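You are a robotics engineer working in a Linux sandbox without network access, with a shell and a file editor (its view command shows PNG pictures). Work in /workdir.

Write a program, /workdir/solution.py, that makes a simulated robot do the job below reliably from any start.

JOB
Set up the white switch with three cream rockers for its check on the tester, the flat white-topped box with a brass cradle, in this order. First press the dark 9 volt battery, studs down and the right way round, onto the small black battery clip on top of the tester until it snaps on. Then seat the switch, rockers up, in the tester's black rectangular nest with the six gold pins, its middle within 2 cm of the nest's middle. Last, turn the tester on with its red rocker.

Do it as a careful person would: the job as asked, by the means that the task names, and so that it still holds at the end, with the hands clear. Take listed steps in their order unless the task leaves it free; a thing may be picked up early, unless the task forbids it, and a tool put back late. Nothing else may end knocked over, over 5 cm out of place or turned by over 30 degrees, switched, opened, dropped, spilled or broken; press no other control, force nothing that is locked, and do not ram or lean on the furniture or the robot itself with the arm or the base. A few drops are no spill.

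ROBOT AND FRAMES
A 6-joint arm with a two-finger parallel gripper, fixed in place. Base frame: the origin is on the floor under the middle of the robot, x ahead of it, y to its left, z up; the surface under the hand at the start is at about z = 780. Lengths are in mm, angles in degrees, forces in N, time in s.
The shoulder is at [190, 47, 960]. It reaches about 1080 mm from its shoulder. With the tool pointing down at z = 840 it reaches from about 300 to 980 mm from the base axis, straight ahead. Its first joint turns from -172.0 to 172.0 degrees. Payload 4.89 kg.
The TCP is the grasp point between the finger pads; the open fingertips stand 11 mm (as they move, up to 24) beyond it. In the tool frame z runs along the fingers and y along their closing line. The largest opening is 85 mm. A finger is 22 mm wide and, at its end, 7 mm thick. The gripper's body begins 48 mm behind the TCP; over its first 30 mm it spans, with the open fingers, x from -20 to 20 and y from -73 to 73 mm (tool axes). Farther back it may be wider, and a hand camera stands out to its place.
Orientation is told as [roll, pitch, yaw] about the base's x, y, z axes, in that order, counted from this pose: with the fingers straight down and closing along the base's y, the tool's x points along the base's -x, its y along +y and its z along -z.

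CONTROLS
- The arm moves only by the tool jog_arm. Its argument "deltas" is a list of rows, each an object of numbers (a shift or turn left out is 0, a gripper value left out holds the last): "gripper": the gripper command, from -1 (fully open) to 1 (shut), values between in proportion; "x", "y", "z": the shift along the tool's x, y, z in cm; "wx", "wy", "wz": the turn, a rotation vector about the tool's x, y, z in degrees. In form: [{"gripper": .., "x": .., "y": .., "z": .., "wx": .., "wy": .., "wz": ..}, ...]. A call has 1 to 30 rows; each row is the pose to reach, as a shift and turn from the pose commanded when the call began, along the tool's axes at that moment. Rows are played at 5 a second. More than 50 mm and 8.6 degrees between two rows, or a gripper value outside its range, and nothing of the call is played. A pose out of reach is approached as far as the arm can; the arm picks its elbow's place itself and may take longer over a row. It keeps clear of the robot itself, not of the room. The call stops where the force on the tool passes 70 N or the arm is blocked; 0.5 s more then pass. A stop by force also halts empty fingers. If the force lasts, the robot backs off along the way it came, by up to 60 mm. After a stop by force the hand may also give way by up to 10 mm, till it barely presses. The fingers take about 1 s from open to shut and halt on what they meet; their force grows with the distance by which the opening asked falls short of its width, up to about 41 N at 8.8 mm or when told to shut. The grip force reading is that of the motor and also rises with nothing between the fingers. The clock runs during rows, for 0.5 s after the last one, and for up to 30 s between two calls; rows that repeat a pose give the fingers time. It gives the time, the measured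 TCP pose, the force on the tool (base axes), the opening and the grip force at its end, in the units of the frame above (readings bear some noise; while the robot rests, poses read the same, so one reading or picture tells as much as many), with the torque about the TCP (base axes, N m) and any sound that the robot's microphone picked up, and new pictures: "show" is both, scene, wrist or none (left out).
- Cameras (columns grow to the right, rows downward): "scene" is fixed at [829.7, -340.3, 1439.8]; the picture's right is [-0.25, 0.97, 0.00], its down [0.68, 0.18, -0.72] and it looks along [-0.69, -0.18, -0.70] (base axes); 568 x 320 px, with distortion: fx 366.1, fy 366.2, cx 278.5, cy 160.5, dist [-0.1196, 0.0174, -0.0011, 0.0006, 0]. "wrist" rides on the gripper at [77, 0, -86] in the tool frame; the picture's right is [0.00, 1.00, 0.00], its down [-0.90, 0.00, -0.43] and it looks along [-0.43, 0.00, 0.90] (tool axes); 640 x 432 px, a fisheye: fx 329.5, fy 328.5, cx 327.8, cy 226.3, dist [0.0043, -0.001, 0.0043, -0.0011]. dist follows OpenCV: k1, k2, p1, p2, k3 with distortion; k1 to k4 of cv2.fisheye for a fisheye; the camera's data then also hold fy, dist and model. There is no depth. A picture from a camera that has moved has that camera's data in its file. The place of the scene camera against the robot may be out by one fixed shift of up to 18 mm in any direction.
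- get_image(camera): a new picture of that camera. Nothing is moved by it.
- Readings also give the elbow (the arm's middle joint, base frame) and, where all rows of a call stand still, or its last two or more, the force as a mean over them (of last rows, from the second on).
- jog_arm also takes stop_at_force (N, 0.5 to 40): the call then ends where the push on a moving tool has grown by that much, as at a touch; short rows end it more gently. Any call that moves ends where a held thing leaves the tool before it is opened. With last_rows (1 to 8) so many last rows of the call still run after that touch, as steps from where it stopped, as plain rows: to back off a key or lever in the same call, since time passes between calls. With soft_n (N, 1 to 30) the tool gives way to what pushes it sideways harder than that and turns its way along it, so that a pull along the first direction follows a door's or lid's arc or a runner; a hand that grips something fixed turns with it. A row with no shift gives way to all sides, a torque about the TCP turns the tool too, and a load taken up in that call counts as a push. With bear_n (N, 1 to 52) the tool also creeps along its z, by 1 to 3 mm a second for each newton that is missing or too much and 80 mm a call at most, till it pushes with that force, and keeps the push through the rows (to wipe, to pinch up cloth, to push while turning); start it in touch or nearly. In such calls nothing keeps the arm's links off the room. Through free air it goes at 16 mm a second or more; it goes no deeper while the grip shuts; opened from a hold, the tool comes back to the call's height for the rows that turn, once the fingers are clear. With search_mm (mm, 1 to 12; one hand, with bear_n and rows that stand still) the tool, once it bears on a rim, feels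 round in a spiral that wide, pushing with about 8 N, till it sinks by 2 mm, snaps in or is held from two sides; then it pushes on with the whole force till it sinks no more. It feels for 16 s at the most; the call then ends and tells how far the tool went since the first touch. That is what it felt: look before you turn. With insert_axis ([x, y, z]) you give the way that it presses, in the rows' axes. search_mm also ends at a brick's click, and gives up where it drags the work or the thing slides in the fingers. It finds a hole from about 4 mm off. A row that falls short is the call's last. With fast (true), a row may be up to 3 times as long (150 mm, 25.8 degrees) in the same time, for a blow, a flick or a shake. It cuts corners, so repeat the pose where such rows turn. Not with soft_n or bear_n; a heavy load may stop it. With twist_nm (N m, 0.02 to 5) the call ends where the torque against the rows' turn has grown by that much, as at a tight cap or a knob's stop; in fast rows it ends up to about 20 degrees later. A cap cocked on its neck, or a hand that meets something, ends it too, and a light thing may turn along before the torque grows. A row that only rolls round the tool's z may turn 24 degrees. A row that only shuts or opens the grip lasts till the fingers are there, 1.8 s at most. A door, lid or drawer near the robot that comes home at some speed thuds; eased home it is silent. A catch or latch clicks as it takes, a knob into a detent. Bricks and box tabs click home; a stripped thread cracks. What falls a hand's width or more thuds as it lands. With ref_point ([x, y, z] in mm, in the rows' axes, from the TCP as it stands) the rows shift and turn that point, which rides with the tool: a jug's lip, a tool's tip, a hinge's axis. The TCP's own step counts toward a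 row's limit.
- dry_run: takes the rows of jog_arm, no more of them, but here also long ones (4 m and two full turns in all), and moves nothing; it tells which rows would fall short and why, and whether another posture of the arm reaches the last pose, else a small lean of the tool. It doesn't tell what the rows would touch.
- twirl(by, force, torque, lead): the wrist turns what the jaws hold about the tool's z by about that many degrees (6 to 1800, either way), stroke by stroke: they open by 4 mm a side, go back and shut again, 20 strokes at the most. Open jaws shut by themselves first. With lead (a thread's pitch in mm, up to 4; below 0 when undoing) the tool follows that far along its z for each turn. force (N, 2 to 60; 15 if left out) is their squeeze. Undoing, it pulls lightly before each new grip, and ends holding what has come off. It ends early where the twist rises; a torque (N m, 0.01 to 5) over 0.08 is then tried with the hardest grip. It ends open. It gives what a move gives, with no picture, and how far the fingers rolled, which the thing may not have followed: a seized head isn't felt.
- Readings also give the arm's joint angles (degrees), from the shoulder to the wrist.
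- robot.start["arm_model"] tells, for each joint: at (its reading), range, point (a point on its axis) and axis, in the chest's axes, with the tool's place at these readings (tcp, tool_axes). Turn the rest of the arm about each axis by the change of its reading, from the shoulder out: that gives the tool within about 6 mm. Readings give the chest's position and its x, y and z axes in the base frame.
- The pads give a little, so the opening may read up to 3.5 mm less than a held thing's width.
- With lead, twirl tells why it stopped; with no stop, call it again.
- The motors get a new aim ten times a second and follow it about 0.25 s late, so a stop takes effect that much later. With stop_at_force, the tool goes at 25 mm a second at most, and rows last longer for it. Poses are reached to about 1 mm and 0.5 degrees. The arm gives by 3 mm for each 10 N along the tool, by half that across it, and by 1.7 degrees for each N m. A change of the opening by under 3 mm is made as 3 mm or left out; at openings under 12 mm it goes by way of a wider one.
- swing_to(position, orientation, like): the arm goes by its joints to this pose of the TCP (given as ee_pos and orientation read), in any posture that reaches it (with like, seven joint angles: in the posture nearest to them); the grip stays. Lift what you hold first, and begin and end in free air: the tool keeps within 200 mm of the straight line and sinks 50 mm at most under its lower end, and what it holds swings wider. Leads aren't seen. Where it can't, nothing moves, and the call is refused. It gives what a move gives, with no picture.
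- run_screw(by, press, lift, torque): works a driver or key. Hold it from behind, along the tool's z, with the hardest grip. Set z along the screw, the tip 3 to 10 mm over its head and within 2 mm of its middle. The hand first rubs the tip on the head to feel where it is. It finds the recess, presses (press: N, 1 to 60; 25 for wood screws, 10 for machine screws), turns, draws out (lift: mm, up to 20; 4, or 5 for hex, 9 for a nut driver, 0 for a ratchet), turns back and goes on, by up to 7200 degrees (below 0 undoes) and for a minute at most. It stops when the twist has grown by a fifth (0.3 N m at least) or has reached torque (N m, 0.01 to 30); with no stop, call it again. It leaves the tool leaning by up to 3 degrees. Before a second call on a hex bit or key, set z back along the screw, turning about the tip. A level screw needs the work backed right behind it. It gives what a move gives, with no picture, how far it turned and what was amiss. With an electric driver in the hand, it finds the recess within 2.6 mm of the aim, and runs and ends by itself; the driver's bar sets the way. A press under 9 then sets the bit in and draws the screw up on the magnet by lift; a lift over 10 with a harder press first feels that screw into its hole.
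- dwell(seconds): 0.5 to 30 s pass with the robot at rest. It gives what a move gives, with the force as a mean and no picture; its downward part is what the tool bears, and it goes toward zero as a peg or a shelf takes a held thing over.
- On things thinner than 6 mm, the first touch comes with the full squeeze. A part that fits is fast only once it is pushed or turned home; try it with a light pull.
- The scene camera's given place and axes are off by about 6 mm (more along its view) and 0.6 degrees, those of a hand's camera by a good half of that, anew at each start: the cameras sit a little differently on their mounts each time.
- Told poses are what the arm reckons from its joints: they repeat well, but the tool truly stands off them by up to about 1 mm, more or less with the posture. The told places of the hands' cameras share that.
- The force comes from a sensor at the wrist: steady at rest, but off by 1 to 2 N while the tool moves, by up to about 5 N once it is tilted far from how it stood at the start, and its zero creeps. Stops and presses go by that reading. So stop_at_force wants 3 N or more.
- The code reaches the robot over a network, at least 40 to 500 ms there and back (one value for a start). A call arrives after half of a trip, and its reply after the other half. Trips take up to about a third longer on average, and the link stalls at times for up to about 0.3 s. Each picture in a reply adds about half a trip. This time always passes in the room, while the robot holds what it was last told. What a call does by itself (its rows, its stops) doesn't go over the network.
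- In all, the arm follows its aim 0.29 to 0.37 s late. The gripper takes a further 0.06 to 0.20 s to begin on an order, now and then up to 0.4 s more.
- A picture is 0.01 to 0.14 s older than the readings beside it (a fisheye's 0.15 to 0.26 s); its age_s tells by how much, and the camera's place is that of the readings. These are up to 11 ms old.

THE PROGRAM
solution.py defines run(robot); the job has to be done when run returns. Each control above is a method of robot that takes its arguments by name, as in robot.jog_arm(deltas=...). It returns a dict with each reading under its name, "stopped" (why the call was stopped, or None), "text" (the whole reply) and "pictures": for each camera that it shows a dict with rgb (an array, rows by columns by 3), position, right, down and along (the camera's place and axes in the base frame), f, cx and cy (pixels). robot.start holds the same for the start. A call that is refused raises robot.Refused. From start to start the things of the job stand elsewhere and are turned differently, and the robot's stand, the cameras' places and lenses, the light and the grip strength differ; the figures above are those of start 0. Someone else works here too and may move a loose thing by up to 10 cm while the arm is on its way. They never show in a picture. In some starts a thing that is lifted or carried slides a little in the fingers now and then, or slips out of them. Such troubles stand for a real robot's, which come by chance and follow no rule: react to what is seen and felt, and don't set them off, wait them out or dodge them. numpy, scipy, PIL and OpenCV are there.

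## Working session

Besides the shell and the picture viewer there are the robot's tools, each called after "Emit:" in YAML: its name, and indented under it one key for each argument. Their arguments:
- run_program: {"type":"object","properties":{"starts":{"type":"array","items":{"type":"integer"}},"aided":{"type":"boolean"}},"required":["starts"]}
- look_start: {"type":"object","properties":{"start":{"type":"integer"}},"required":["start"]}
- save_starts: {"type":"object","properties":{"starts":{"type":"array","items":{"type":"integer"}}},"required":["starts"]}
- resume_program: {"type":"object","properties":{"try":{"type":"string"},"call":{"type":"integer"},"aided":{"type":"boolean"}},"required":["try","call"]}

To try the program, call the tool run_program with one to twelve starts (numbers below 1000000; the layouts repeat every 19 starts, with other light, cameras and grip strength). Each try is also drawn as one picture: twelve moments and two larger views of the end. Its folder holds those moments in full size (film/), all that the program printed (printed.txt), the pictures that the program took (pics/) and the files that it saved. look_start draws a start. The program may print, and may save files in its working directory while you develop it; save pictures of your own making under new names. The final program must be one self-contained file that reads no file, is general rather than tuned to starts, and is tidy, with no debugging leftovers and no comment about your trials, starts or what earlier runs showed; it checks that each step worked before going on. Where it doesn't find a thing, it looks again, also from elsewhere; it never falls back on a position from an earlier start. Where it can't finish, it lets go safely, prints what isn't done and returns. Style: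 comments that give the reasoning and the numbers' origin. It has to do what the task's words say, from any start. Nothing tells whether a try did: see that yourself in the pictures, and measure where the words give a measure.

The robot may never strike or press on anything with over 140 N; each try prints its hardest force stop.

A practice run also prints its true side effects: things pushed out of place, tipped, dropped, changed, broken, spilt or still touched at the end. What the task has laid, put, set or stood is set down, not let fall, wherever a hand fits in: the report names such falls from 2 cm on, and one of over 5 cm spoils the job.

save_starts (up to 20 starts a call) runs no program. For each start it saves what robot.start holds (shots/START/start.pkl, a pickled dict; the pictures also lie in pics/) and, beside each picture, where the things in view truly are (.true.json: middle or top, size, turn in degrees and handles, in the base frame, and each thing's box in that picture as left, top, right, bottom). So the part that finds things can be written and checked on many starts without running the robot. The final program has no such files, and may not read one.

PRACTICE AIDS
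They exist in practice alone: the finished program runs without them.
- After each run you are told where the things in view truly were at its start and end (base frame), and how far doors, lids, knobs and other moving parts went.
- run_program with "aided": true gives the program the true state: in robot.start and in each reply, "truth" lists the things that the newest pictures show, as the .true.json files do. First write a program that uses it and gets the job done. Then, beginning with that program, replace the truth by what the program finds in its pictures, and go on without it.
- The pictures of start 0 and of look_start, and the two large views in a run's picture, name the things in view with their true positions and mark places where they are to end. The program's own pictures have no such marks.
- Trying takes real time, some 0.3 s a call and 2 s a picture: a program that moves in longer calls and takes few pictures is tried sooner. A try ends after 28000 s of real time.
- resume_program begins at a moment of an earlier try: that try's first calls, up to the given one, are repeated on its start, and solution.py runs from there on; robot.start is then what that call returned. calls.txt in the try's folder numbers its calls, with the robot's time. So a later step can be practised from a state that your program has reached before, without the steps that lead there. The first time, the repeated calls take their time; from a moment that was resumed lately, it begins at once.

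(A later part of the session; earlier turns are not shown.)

```bash
cd /workdir/dev; cat src/p2_vision.py
```

```text
# ---------------------------------------------------------------- vision

def tool_pose(reading):
    return Pose(turn('xyz', reading['orientation']) @ TOOL_DOWN, np.array(reading['ee_pos'], float))


def fingertip(opening):
    """How far the fingertips stand beyond the TCP: the linkage swings them from 24 (shut) to 11 (open)."""
    return np.interp(opening, [25, 58, 85], [24.0, 19.6, 11.0])


class View:
    """A picture with its lens. `mount` is the camera's mounting error, shared by all its views."""

    def __init__(self, picture, reading, mount):
        self.rgb = np.ascontiguousarray(picture['rgb'])
        self.lens = picture
        self.told = Pose(np.array([picture[k] for k in ('right', 'down', 'along')], float).T,
                         np.array(picture['position'], float))
        self.mount = mount
        self.on_hand = picture['model'] == 'fisheye'
        self.tool, self.opening = tool_pose(reading), reading['gripper_width']
        self.clear = self.unhidden()
        self.wood = cv2.medianBlur((warmth(self.rgb.astype(np.float32)) > WOOD_WARMTH).astype(np.uint8), 3) * self.clear

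    def camera(self, mount=None):
        mount = self.mount if mount is None else mount
        return self.told @ Pose(spin(mount[3:]), mount[:3])

    def pixels(self, points, mount=None):
        """OpenCV's fisheye and pinhole lens models."""
        x, y, z = np.moveaxis(self.camera(mount).local(points), -1, 0)
        k = self.lens['dist']
        if self.on_hand:
            radius = np.hypot(x, y) + 1e-9
            angle = np.minimum(np.arctan2(radius, z), 1.5)
            gain = angle * np.polyval([*k[::-1], 1], angle ** 2) / radius
            u, v = x * gain, y * gain
        else:
            # Far outside the picture the polynomial would fold points back in.
            a, b = (np.clip(c / np.maximum(z, 1), -1.2, 1.2) for c in (x, y))
            square = a * a + b * b
            gain = np.polyval([k[4], k[1], k[0], 1], square)
            u = a * gain + 2 * k[2] * a * b + k[3] * (square + 2 * a * a)
            v = b * gain + k[2] * (square + 2 * b * b) + 2 * k[3] * a * b
        return np.stack([self.lens['f'] * u + self.lens['cx'], self.lens['fy'] * v + self.lens['cy']], -1)

    def index(self, points):
        """Rows and columns of points; those outside the picture land on its border, which counts as hidden."""
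        return tuple(np.clip(np.round(self.pixels(points))[:, ::-1], 0, np.array(self.clear.shape) - 1).astype(int).T)

    def colours(self, points):
        """The colours at those of the points that are in view."""
        index = self.index(points)
        return self.rgb[index][self.clear[index] > 0].astype(np.float32)

    def grain(self, point):
        """Millimetres per pixel at a point."""
        return np.linalg.norm(point - self.camera().p) / self.lens['f']

    def unhidden(self):
        """Mask of the pixels that show the room, not the hand or the lens's black corners."""
        rows, columns = self.rgb.shape[:2]
        mask = np.zeros((rows, columns), np.uint8)
        mask[3:-3, 3:-3] = 1
        if self.on_hand:
            v, u = np.ogrid[:rows, :columns]
            mask[np.hypot(u - columns / 2, v - rows / 2) > 0.54 * columns] = 0
            gap, tip = self.opening / 2, fingertip(self.opening)
            # Finger, then linkage, as convex bodies of (half width, inner y, outer y, z) sections.
            bodies = ([(12, gap - 1, gap + 9, tip + 1.5), (12, gap - 1, gap + 17, tip - 38)],
                      [(14, gap + 5, gap + 22, tip - 30), (20, 14 + 0.2 * gap, gap + 36, -48)],
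                      [(20, 0, 45, -49), (20, 0, 45, -60)])
            for side in (-1, 1):
                for body in bodies:
                    corners = [(x, side * y, z) for half, *ys, z in body for x in (-half, half) for y in ys]
                    hull = cv2.convexHull(self.pixels(self.tool.at(corners)).astype(np.int32))
                    cv2.fillConvexPoly(mask, hull, 0)
        return mask


class Sheet:
    """A square of cells onto which a camera's picture, or a drawing of it, is cast. It faces the camera, or is level."""

    def __init__(self, view, middle, half, cell, level=False):
        self.view, self.cell, self.eye = view, cell, view.camera().p
        self.frame = Pose(np.eye(3) if level else spin(lean_of(unit(self.eye - middle))), np.asarray(middle, float))
        self.half = int(np.ceil(min(half / cell, 600)))
        self.size = 2 * self.half + 1

    def cells(self, points):
        eye = self.frame.local(self.eye)
        ray = self.frame.local(points) - eye
        return (eye[:2] - ray[..., :2] * eye[2] / np.minimum(ray[..., 2:], -1)) / self.cell + self.half

    def points(self):
        rows, columns = np.mgrid[-self.half:self.half + 1, -self.half:self.half + 1]
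        return self.frame.at(np.stack([columns, rows, 0 * rows], -1) * self.cell)

    def photo(self):
        """The picture on the sheet, and where it is valid."""
        u, v = np.moveaxis(self.view.pixels(self.points()).astype(np.float32), -1, 0)
        blur = max(0.4 * self.cell / self.view.grain(self.frame.p), 0.3)         # against aliasing
        rgb = cv2.GaussianBlur(self.view.rgb, (0, 0), blur)
        return (cv2.remap(rgb, u, v, cv2.INTER_LINEAR).astype(np.float32),
                cv2.remap(self.view.clear, u, v, cv2.INTER_NEAREST))

    def draw(self, things, ground=WOOD, fine=1):
        """Paints (shape, pose) pairs in order: gives each cell's colour, and its face of the last thing (else -1)."""
        colours = np.full((self.size * fine,) * 2, ground, np.uint8)
        faces = np.full(colours.shape, -1, np.int16)
        for shape, pose in things:
            cells = (self.cells(pose.at(shape.corners)) + 0.5) * fine - 0.5
            cells = np.round(np.clip(cells, -4000, 4000) * 16).astype(np.int32)
            facing = ((pose.local(self.eye) - shape.corners[shape.ends[:-1]]) * shape.normals).sum(1) > 0
            for face in np.flatnonzero(facing):
                outline = cells[shape.ends[face]:shape.ends[face + 1]]
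                cv2.fillConvexPoly(colours, outline, int(shape.colours[face]), shift=4)
                cv2.fillConvexPoly(faces, outline, int(face) if shape is things[-1][0] else -1, shift=4)
        return colours, faces

    def drawing(self, things, ground=WOOD):
        colours = COLOURS[self.draw(things, ground, fine=3)[0]]
        return cv2.resize(colours, (self.size, self.size), interpolation=cv2.INTER_AREA)


WOOD_WARMTH = 0.27


def warmth(rgb):
    """About 0.5 for the bench, its knots and shadows; about 0 for white, grey and black things."""
    return (rgb[..., 0] - rgb[..., 2]) / (rgb[..., 0] + rgb[..., 2] + 20)


def contours(rgb):
    """Gradients of brightness and warmth, saturated so that their direction counts, not the light."""
    rgb = cv2.GaussianBlur(rgb, (0, 0), 0.9)
    layers = []
    for layer, faint in ((np.log(rgb[..., 0] + rgb[..., 1] + 60), 0.06), (warmth(rgb), 0.045)):
        dx, dy = (cv2.Sobel(layer, cv2.CV_32F, *order, scale=1 / 8) for order in ((1, 0), (0, 1)))
        strength = np.sqrt(dx * dx + dy * dy + faint ** 2)
        layers += [dx / strength, dy / strength]
    return cv2.merge(layers)


def outline_radius(view, shape, pose, level):
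    """How far from its origin a thing's image reaches on a sheet through that origin."""
    return np.abs(Sheet(view, pose.p, 0, 1, level).cells(pose.at(shape.corners))).max()


def match(view, shape, attitudes, middle, reach, cell, others=(), ground=WOOD, count=1, level=False):
    """Slides drawings of a shape over a view, up to `reach` from `middle`. Gives (score, pose), best first."""
    middle = np.asarray(middle, float)
    radius = max(outline_radius(view, shape, Pose(R, middle), level) for R in attitudes) + 3 * cell
    small = Sheet(view, middle, radius, cell, level)
    large = Sheet(view, middle, (small.half + np.ceil(reach / cell)) * cell, cell, level)
    rgb, valid = large.photo()
    seen = contours(rgb)
    if others:
        # Contours that a known thing explains say nothing about the one sought.
        known = np.linalg.norm(contours(large.drawing(others)), axis=2)
        seen *= np.clip(1 - known, 0.3, 1)[..., None]
    seen *= cv2.erode(valid, np.ones((3, 3), np.uint8))[..., None]
    scores = []
    for R in attitudes:
        template = contours(small.drawing([(shape, Pose(R, middle))], ground))
        scores.append(cv2.matchTemplate(seen, template, cv2.TM_CCORR) / (np.sum(template ** 2) + 1e-6))
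    best, which = np.max(scores, 0), np.argmax(scores, 0)
    found = []
    for _ in range(count):
        _, score, _, (column, row) = cv2.minMaxLoc(best)
        shift = (np.array([column, row]) - len(best) // 2) * cell
        found.append((score, Pose(attitudes[which[row, column]], large.frame.at([*shift, 0]))))
        cv2.circle(best, (column, row), small.half, -1, -1)
    return found


def best_first(found):
    return sorted(found, key=lambda item: -item[0])


def distinct(found, apart):
    """The best of each cluster of (score, pose), best first."""
    kept = []
    for score, pose in best_first(found):
        if all(np.linalg.norm((pose.p - other.p)[:2]) > apart for _, other in kept):
            kept.append((score, pose))
    return kept


def find_edges(view, shape, pose, others, span):
    """Looks for a shape's visible colour edges within `span` pixels of where they should be.

    Gives the samples' numbers, their expected pixels, the normals there (from dark to bright)
    and how far along these the edges are (nan where there is none).
    """
    grain, level = view.grain(pose.p), shape is TESTER      # from near by, the tester fills half the view
    sheet = Sheet(view, pose.p, outline_radius(view, shape, pose, level) + 5 * grain, grain / 2, level)
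    colours, faces = sheet.draw([*others, (shape, pose)])
    points, ahead = pose.at(shape.samples), pose.at(shape.samples + 0.3 * shape.tangents)

    def across(a, b):
        along = (b - a) / (np.linalg.norm(b - a, axis=1, keepdims=True) + 1e-9)
        return along[:, ::-1] * [1, -1]

    cells = sheet.cells(points)
    outward = across(cells, sheet.cells(ahead))

    def beside(image, steps):
        column, row = np.clip(np.round(cells + steps * outward), 0, sheet.size - 1).astype(int).T
        return image[row, column]

    inner, outer = beside(colours, -2), beside(colours, 2)
    pixels = view.pixels(points)
    normals = -across(pixels, view.pixels(ahead))       # the picture's rows run downward
    # An edge is of use where its own face shows and both colours are two pixels wide. Brass mirrors the lamps.
    used = np.flatnonzero((beside(faces, -2) == shape.owners) & (inner != outer) & (view.clear[view.index(points)] > 0)
                          & (beside(colours, -4) == inner) & (beside(colours, 4) == outer)
                          & ~((shape is TESTER) & ((inner == BRASS) | (outer == BRASS))))
    for other, place in others:
        used = used[~other.hides(place.local(points[used]), place.local(sheet.eye))]
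    contrast = COLOURS[outer[used]] - COLOURS[inner[used]]
    brighter = np.sign(contrast[:, :2].sum(1, keepdims=True))
    contrast *= brighter / np.linalg.norm(contrast, axis=1, keepdims=True)
    pixels, normals = pixels[used], normals[used] * brighter
    steps = np.arange(-span - 1.5, span + 1.6, 0.5)
    u, v = np.moveaxis(pixels[:, None] + steps[:, None] * normals[:, None], -1, 0)
    profile = sum(map_coordinates(view.rgb[..., c], [v, u], float, order=1, mode='nearest') * contrast[:, c, None]
                  for c in range(3))
    slope = 2 * gaussian_filter1d(profile, 1.2, axis=1, order=1, mode='nearest')
    peak = np.argmax((slope * (1 - 0.4 * (steps / span) ** 2))[:, 2:-2], axis=1) + 2
    before, top, after = (slope[np.arange(len(used)), peak + k] for k in (-1, 0, 1))
    offsets = steps[peak] + 0.25 * np.clip((before - after) / np.minimum(before - 2 * top + after, -1e-6), -2, 2)
    offsets[(top < 12) | (top < 0.97 * np.maximum(before, after))] = np.nan    # 12 levels a pixel is above the grain
    return used, pixels, normals, offsets


FLAT = (50, 50, 0, 0, 0, 30)        # freedom (mm, degrees) of a thing that rests on a known level
LOOSE = (30, 30, 30, 30, 30, 30)
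MOUNT_PLAY = np.array([4, 4, 6, 0.5, 0.5, 0.5])     # the hand camera's stated mounting error


def fit(views, shape, pose, freedom, others=(), spans=(6, 4, 2.5, 2), axes=np.eye(3), apparent=None):
    """Moves a pose along `axes` till the shape's edges lie on those in the views.

    Given the pose `apparent` in each view alone, the camera's mount is corrected as well, till the
    views agree. Gives the pose and the share of the expected edges that lie on a real one.
    """
    mount, freedom = views[0].mount, np.array(freedom, float)
    free, calibrate = np.flatnonzero(freedom), apparent is not None

    def moved(values):
        change = np.zeros(6)
        change[free] = values[:len(free)]
        return Pose(spin(axes @ change[3:]) @ pose.R, pose.p + axes @ change[:3])

    def misses(values):
        trial, trial_mount = moved(values), values[len(free):-1] if calibrate else None
        return np.concatenate([((view.pixels(trial.at(points), trial_mount) - pixels) * normals).sum(1) + values[-1]
                               for view, points, pixels, normals in edges] + [values / spread])

    # The last unknown is how far bright areas bleed into dark ones, in pixels.
    values = np.r_[np.zeros(len(free)), mount if calibrate else [], 0]
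    spread = np.r_[freedom[free], MOUNT_PLAY if calibrate else [], 0.2]
    for span in spans:
        edges = []
        for view, guess in zip(views, apparent or [moved(values)] * len(views)):
            used, pixels, normals, offsets = find_edges(view, shape, guess, others, span)
            real = np.isfinite(offsets)
            edges.append((view, shape.samples[used[real]], (pixels + offsets[:, None] * normals)[real], normals[real]))
        values = least_squares(misses, values, loss='cauchy', f_scale=span / 3, max_nfev=12).x
        if calibrate:
            mount[:], apparent = values[len(free):-1], None
    pose, hits = moved(values), []
    for view in views:
        slack = np.clip(0.6 / view.grain(pose.p), 1, 2)     # the shapes are true to about 0.6 mm
        hits += list(np.abs(find_edges(view, shape, pose, others, slack + 1.5)[3] - values[-1]) < slack)
    return pose, np.sum(hits) / max(len(hits), 30)


def survey(view, shape, attitudes, middle, radius, cell, others=(), ground=WOOD):
    """Matches a shape within `radius` of `middle`, in tiles small enough to share one perspective."""
    eye = view.camera().p
    tile, found = min(0.35 * (eye[2] - middle[2]), 200), []
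    steps = np.arange(-round(radius / tile), round(radius / tile) + 1) * tile
    for x, y in itertools.product(steps, steps):
        place = middle + [x, y, 0]
        shown = view.clear[view.index(place + tile * np.c_[rectangle(0, 0, 0.3, 0.3), np.zeros(4)])].any()
        if shown and np.hypot(x, y) < radius + 0.6 * tile and slant(unit(eye - place)) < 68:
            found += match(view, shape, attitudes, place, tile / 2, max(cell, 0.8 * view.grain(place)),
                           others, ground, count=2, level=True)
    return found


def follow_pattern(before, after, points, reach):
    """How a patterned thing has slid and tipped between the pads from one view to another.

    `points` lie on the pattern, in the tool's frame. Gives their motion and how well the patterns then agree.
    """
    def pattern(view, local):
        level = np.log(view.rgb.sum(2, dtype=np.float32) + 60)
        detail = cv2.GaussianBlur(level, (0, 0), 1.6) - cv2.GaussianBlur(level, (0, 0), 4.5)
        detail /= np.sqrt(cv2.GaussianBlur(detail ** 2, (0, 0), 8) + 0.02 ** 2)     # the light changes on the way
        u, v = np.moveaxis(view.pixels(view.tool.at(local)).astype(np.float32), -1, 0)
        return cv2.remap(detail * view.clear, u, v, cv2.INTER_LINEAR)

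    wanted = pattern(before, points[None])[0]
    points, wanted = points[np.abs(wanted) > 0.6], wanted[np.abs(wanted) > 0.6]
    if len(points) < 50:
        return Pose(np.eye(3), np.zeros(3)), 0.0
    trials = np.array(list(itertools.product(range(-3, 4), np.arange(-2, reach), np.arange(-24, 25, 1.5))))
    for step in (0.4, 0.15, 0.05, 0):
        turns, shifts = turn('y', trials[:, 2:]), np.insert(trials[:, :2], 1, 0, axis=1)
        seen = pattern(after, points @ turns.transpose(0, 2, 1) + shifts[:, None])
        scores = seen @ wanted / (np.linalg.norm(seen, axis=1) * np.linalg.norm(wanted) + 1e-6)
        # A shift along the line of sight hardly shows; but things slide down, not sideways.
        best = np.argmax(scores - 0.006 * np.sum((shifts @ after.tool.R[:2].T) ** 2, axis=1))
        trials = trials[best] + step * np.array(list(itertools.product(range(-3, 4), repeat=3)))
    return Pose(turns[best], shifts[best]), scores[best]
```

```bash
cd /workdir/dev; cat src/p3_arm.py src/p4_things.py
```

```text
# ---------------------------------------------------------------- arm

OPEN = 85.0
TRAVEL_HEIGHT = TABLE + 125         # shut fingertips pass 15 mm over a battery that stands on the clip


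def hand_points(opening):
    """Points on the fingers, and on the rest of the hand, in the tool's frame."""
    gap, tip = opening / 2, fingertip(opening)
    sections = ((0, 7), (5, 8.6), (11, 10.5), (22, 14), (38, 17))               # behind the tip, thickness there
    fingers = [(x, side * (gap + share * thickness), tip - back) for back, thickness in sections
               for x in (-11, -5.5, 0, 5.5, 11) for side in (-1, 1) for share in (0, 0.5, 1)]
    knuckles = [(x, side * y, z) for x in (-20, 20) for side in (-1, 1)
                for y, z in ((gap + 22, tip - 38), (0, -48), (gap + 30, -48), (max(gap + 30, 63), -65))]
    barrel = [(radius * np.cos(a), radius * np.sin(a), z) for a in np.arange(12) * np.pi / 6
              for radius, z in ((42, -78), (44, -98), (45, -118), (45, -140), (52, -185), (60, -230))]
    camera = [(x, y, z) for x, z in ((55, -92), (77, -83), (98, -74), (108, -95), (118, -115)) for y in (-24, 0, 24)]
    return np.array(fingers), np.array(knuckles + barrel + camera)


class Arm:
    """Moves to poses in the base frame, always reckoning from the measured pose."""

    # From the arm's model: the wrist stands 243 mm behind the TCP and 133 mm beside the arm's
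    # plane, and 100 mm beyond the end of two links that stretch to 817 mm.
    WRIST, SIDEWAYS, BEYOND, STRETCH = 243.0, 133.3, 100.0, 817.0
    ROLL_LIMIT = 168.0              # the last joint ends at 175 degrees

    def __init__(self, robot):
        self.robot, self.reading, self.sounds = robot, robot.start, []
        chest = Pose(np.array(robot.start['chest axes'], float).T, np.array(robot.start['chest position'], float))
        self.shoulder = np.r_[chest.at(robot.start['arm_model']['point'][0])[:2], chest.p[2]]

    @property
    def pose(self):
        return tool_pose(self.reading)

    @property
    def opening(self):
        return self.reading['gripper_width']

    def bearing(self, wrist):
        """The first joint's angle for a place of the wrist."""
        away = (wrist - self.shoulder)[:2]
        return heading(away) - np.degrees(np.arcsin(min(self.SIDEWAYS / np.linalg.norm(away), 1)))

    def compose(self, point, roll, lean=np.zeros(3)):
        """The tool's pose from its last joint's angle and its lean (a level rotation vector)."""
        yaw = self.bearing(point + spin(lean) @ UP * self.WRIST) - roll
        return Pose(spin(lean) @ turn('z', yaw) @ TOOL_DOWN, point)

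    def split(self, pose):
        """The roll and lean of `compose`."""
        back = -pose.R[:, 2]
        lean = lean_of(back)
        yaw = heading(spin(-lean) @ -pose.R[:, 0])
        return wrap(self.bearing(pose.p + back * self.WRIST) - yaw), lean

    def wrist_joints(self, pose):
        """The middles of the three housings behind the hand; the last is the forearm's end."""
        wrist = pose.at([0, 0, -self.WRIST])
        across = turn('z', self.bearing(wrist))[:, 1]
        bend = wrist - self.BEYOND * unit(np.cross(pose.R[:, 2], across))
        return np.array([wrist, bend, bend - self.SIDEWAYS * across])

    def reaches(self, pose):
        wrist, _, forearm = self.wrist_joints(pose) - self.shoulder
        return np.linalg.norm(wrist[:2]) > 240 and np.linalg.norm(forearm) < self.STRETCH - 8

    def route(self, start, end, step=45.0, angle=8.0):
        """Poses along a straight line, with the last joint turning the way that avoids its end."""
        (roll, lean), (end_roll, end_lean) = self.split(start), self.split(end)
        least = max(np.linalg.norm(end.p - start.p) / step, np.linalg.norm(end_lean - lean) / angle, 1)
        for count in itertools.count(int(np.ceil(least))):
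            poses = [self.compose(start.p + share * (end.p - start.p), roll + share * (end_roll - roll),
                                  lean + share * (end_lean - lean)) for share in np.linspace(0, 1, count + 1)]
            if min(np.trace(a.R.T @ b.R) for a, b in zip(poses, poses[1:])) > 1 + 2 * np.cos(np.radians(angle)):
                return poses[1:]

    def rows(self, poses, opening=None):
        grip = {} if opening is None else {'gripper': float(1 - 2 * opening / OPEN)}
        changes = [self.pose.inverse() @ pose for pose in poses]
        return [dict(zip(('x', 'y', 'z', 'wx', 'wy', 'wz'),
                         [*(c.p / 10).tolist(), *Rotation.from_matrix(c.R).as_rotvec(degrees=True).tolist()]), **grip)
                for c in changes]

    def jog(self, rows, **options):
        """Plays rows; tells whether they ran to their end."""
        self.reading = self.robot.jog_arm(deltas=rows, **options)
        self.sounds.append(str(self.reading.get('heard') or ''))
        return not self.reading['stopped']

    def heard(self, sound):
        return any(sound in heard for heard in self.sounds)

    def go(self, pose, opening=None, step=45.0, rest=0, **options):
        # 20 rows a call keep a call's turn under half a circle; `rest` more rows let the arm settle.
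        poses = self.route(self.pose, pose, step) + [pose] * rest
        return all(self.jog(self.rows(poses[k:k + 20], opening), **options) for k in range(0, len(poses), 20))

    def settle(self, pose):
        """Takes out what is left of a pose's error."""
        return np.linalg.norm(self.pose.p - pose.p) < 0.5 or self.go(pose, rest=1)

    def travel(self, pose, opening=None):
        """Goes up, across and down with an empty hand, and comes to rest for a picture."""
        start = self.pose
        height = max(min(start.p[2], pose.p[2]), TRAVEL_HEIGHT + 2 * max(slant(-p.R[:, 2]) for p in (start, pose)) / 3)
        if start.p[2] < height - 5:
            self.go(start.shifted(UP * (height - start.p[2])))
        if pose.p[2] < height - 5:
            self.go(pose.shifted(UP * (height - pose.p[2])), opening)
        self.go(pose, opening, rest=2)      # a picture is up to 0.26 s old, and the arm 0.37 s late

    @staticmethod
    def backed_off(pose):
        """Drawn back along the tool till the open fingers are above everything."""
        return pose.shifted(-pose.R[:, 2] * max(45, (TRAVEL_HEIGHT - 15 - pose.p[2]) / -pose.R[2, 2]))

    def grip(self, opening):
        return self.jog(self.rows([self.pose], opening))

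    def can_follow(self, poses):
        path = [p for a, b in zip([self.pose] + poses, poses) for p in self.route(a, b, 400, 60)]
        try:
            return 'fall short' not in self.robot.dry_run(deltas=self.rows(path))['text']
        except self.robot.Refused:
            return False

    def feel_down(self, pose, beyond):
        """Lowers the tool through a pose till it touches; tells whether it did.

        A stop takes 0.35 s, so the last millimetres go at 5 mm/s: 6 N of overshoot on the arm's give.
        """
        return not (self.go(pose.shifted(4 * UP), step=5, stop_at_force=4)
                    and self.go(pose.shifted(-beyond * UP), step=1, stop_at_force=4))

    def bear(self, force):
        """Pushes along the tool with this force, and gives the height that it comes to."""
        self.jog([{}] * 6, bear_n=force)
        return self.pose.p[2]


# ---------------------------------------------------------------- the two loose things

Grip = namedtuple('Grip', 'pose width cost leave')  # the tool's pose in the thing's frame; the opening to let go
Hold = namedtuple('Hold', 'grip pose view')         # the thing's pose in the hand when it was gripped; the view then
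X, Y = np.eye(3)[:2]
SPREAD = 10.0                       # the fingers come and go this much wider than what they take


def grip_at(tip, closing, approach, width, cost=0.0):
    axes = np.c_[np.cross(closing, approach), closing, approach]
    return Grip(Pose(axes, tip - approach * fingertip(width)), width, cost, width + SPREAD)


def sound_grips(shape, grips):
    """Those of the grips that get 100 square mm of pad on a shape and otherwise keep off it."""
    for grip in grips:
        pad = grip.pose.at([(x, grip.width / 2 - 1, fingertip(grip.width) - back)
                            for x in range(-10, 11, 2) for back in range(1, 36, 2)])
        touching = pad[shape.distance(pad) <= 0]
        hand = grip.pose.at(np.vstack(hand_points(grip.width + SPREAD)))
        if len(touching) >= 25 and shape.distance(hand).min() > 1:
            # More pad, and nearer the middle, holds better.
            off_middle = np.linalg.norm(np.cross(touching.mean(0) - shape.middles[0], grip.pose.R[:, 1]))
            yield grip._replace(cost=100 / len(touching) + off_middle / 20)


class Battery:
    name, shape = 'battery', BATTERY
    white = False
    yaw_step = 15                   # of the search: its corners then stay within 3 mm of a drawing's
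    sink = 25.0                     # room for a slide in the fingers: most of the depth of the grip
    hover = 10.0                    # last look before it is set down: clear of the clip's studs
    # How it can rest (the first is how it is wanted): attitude, and the height of its origin.
    rests = [(np.eye(3), BATTERY_FOOT), (turn('x', 90), 8.5), (turn('y', 90), 13.0)]
    layovers = rests                # how to leave it on the bench for a new grip, best first

    def __init__(self):
        # Grips from all round, because after a fall it is stood up with the hand leaning one way, then the other.
        ways = [(side * closing, spin(closing * pitch) @ -UP, width)
                for closing, width in ((X, 26.0), (Y, 17.0)) for side in (-1, 1)
                for pitch in (0, 12, -12, 35, -35, 45, -45, 55, -55, 72, -72, 90, -90, 110, -110, 135, -135)]
        ways += [(side * UP, approach, 46.5) for side in (-1, 1) for approach in (X, -X, Y, -Y)]
        self.grips = list(sound_grips(BATTERY, [
            grip_at(approach * depth + UP * along, closing, approach, width)
            for (closing, approach, width), depth, along in itertools.product(ways, (12, 6.5, 3.5, 1, -1.5, -8), (0, -6, 8))
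            if along == 0 or (width < 40 and abs(approach[2]) < 0.9)]))

    @staticmethod
    def confirm(views, pose):
        """Checks the colour, and tells the studs' end by the labels' grey band. Gives the pose or None."""
        core = pose.at(list(itertools.product((-8, 0, 8), (-4, 4), range(-16, 17, 4))))
        inside = np.vstack([view.colours(core) for view in views])
        if len(inside) < 20 or np.median(warmth(inside)) > WOOD_WARMTH or np.percentile(inside.mean(1), 30) > 125:
            return None
        band = 0.0
        for view, side in itertools.product(views, (-1, 1)):
            facing = unit(pose.local(view.camera().p) - Y * side * 8.2)[1] * side
            ends = [view.colours(pose.at([(x, side * 8.2, end * z) for x in range(-9, 10, 2) for z in (13, 15.5, 18)]))
                    for end in (-1, 1)]
            if facing > 0.15 and min(map(len, ends)) > 15:
                # The band is bright all over, whereas print leaves dark gaps.
                low, high = (np.percentile(end.mean(1), 25) + 20 for end in ends)
                band += facing * np.log(low / high)
        return pose if band > -0.08 else pose @ Pose(turn('x', 180), np.zeros(3))

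    def in_hand(self, hold, view, others):
        """Its pose between the pads, by its outline; None where that doesn't show."""
        pose, axes = view.tool @ hold.pose, view.tool.R
        # If the hand has leaned over since the grip, what slid down then lies sideways now.
        up_then = axes @ hold.view.tool.R[2]
        ups = [UP] if slant(up_then) < 15 else [UP, unit(UP + up_then), up_then]
        places = [pose.p - up * slide for up in ups for slide in np.arange(0, self.sink + 10, 2.5)]
        found = [(match(view, BATTERY, [pose.R], place, 1.5, 0.8, others, WHITE)[0][0], Pose(pose.R, place))
                 for place in places]
        # One view can't tell the distance, so the fit may move it down, but hardly sideways.
        # It is held near its middle, so it doesn't tip.
        axes = np.c_[unit(np.cross(axes[:, 1], UP)), axes[:, 1], UP]
        fits = [fit([view], BATTERY, guess, (0.3, 0.5, 5, 0, 0, 0), others, (4, 2.5, 2), axes)
                for guess in [pose] + [guess for _, guess in best_first(found)[:4]]]
        best = max(range(len(fits)), key=lambda k: fits[k][1] + (0.08 if k == 0 else 0))    # mostly it hasn't slid
        return view.tool.inverse() @ fits[best][0] if fits[best][1] > 0.35 else None


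class Switch:
    name, shape = 'switch', SWITCH
    white = True
    yaw_step = 7.5
    sink = 12.0
    hover = 19.0                    # its body is then clear of the nest's walls
    rests = [(np.eye(3), SWITCH_HEIGHT), (turn('y', 180), 6.5)]
    # The hand can't turn it right over. But set on the plate's end, or half-way onto its side, it tips face up.
    layovers = [(R, -(SWITCH.corners @ R[2]).min()) for R in
                [np.eye(3)] + [turn(axis, side * tilt) for axis, tilt in (('y', 25), ('y', 40), ('x', 45), ('x', 70),
                                                                          ('x', 80)) for side in (-1, 1)] + [rests[1][0]]]
    face = np.array([(x, y, 1.2 * (abs(y) < 29)) for x in np.arange(-26, 27, 1.3) for y in np.arange(-37, 38, 1.3)])

    def __init__(self):
        # Across the plate, 26 mm or more from its middle: there the fingers pass the nest's guide tabs.
        self.grips = [grip_at(Y * along + approach * depth / -approach[2], side * X, approach, 58.0,
                              (17 - depth) / 4 + abs(abs(along) - 26) / 8)
                      for side in (-1, 1) for along in (26, -26, 31, -31, 10, -10) for depth in (17, 12, 7)
                      for approach in (spin(X * pitch) @ -UP for pitch in (0, 8, -8, 16, -16, 25, -25, 40, -40))]
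        # By the body, for when it lies on its face or side. The fingers open wide to let the plate tip past them.
        ways = [(side * X, spin(X * end * pitch) @ UP, 44.0, Y * end * along) for side in (-1, 1) for end in (-1, 1)
                for pitch in (0, 45, 52, 59) for along in (-8, 0, 8)]
        ways += [(side * Y, spin(Y * end * pitch) @ UP, 56.0, 0) for side in (-1, 1) for end in (-1, 1)
                 for pitch in (45, 60, 75, 90)]
        self.grips += [grip._replace(leave=OPEN) for grip in sound_grips(SWITCH, [
            grip_at(along - UP * under, closing, approach, width)
            for closing, approach, width, along in ways for under in (7, 11, 15, 19)])]

    @staticmethod
    def confirm(views, pose):
        """Checks that rockers and screws show just where the pose has them face the camera."""
        for view in views:
            facing = unit(pose.local(view.camera().p))[2]
            face_up = pose.R if facing > 0 else pose.R @ turn('y', 180)
            face = match(view, SWITCH, [face_up], pose.p, 1.5, 0.7, ground=WHITE)[0][0]
            if abs(facing) > 0.5 and (face > 0.3) == (facing > 0):
                return pose
        return None

    def in_hand(self, hold, view, others):
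        """Its pose between the pads, by the pattern of its face: its white outline is lost against the tester."""
        if hold.pose.R[2, 2] > -0.5:
            return None
        motion, score = follow_pattern(hold.view, view, hold.pose.at(self.face), self.sink + 6)
        return motion @ hold.pose if score > 0.5 else None
```

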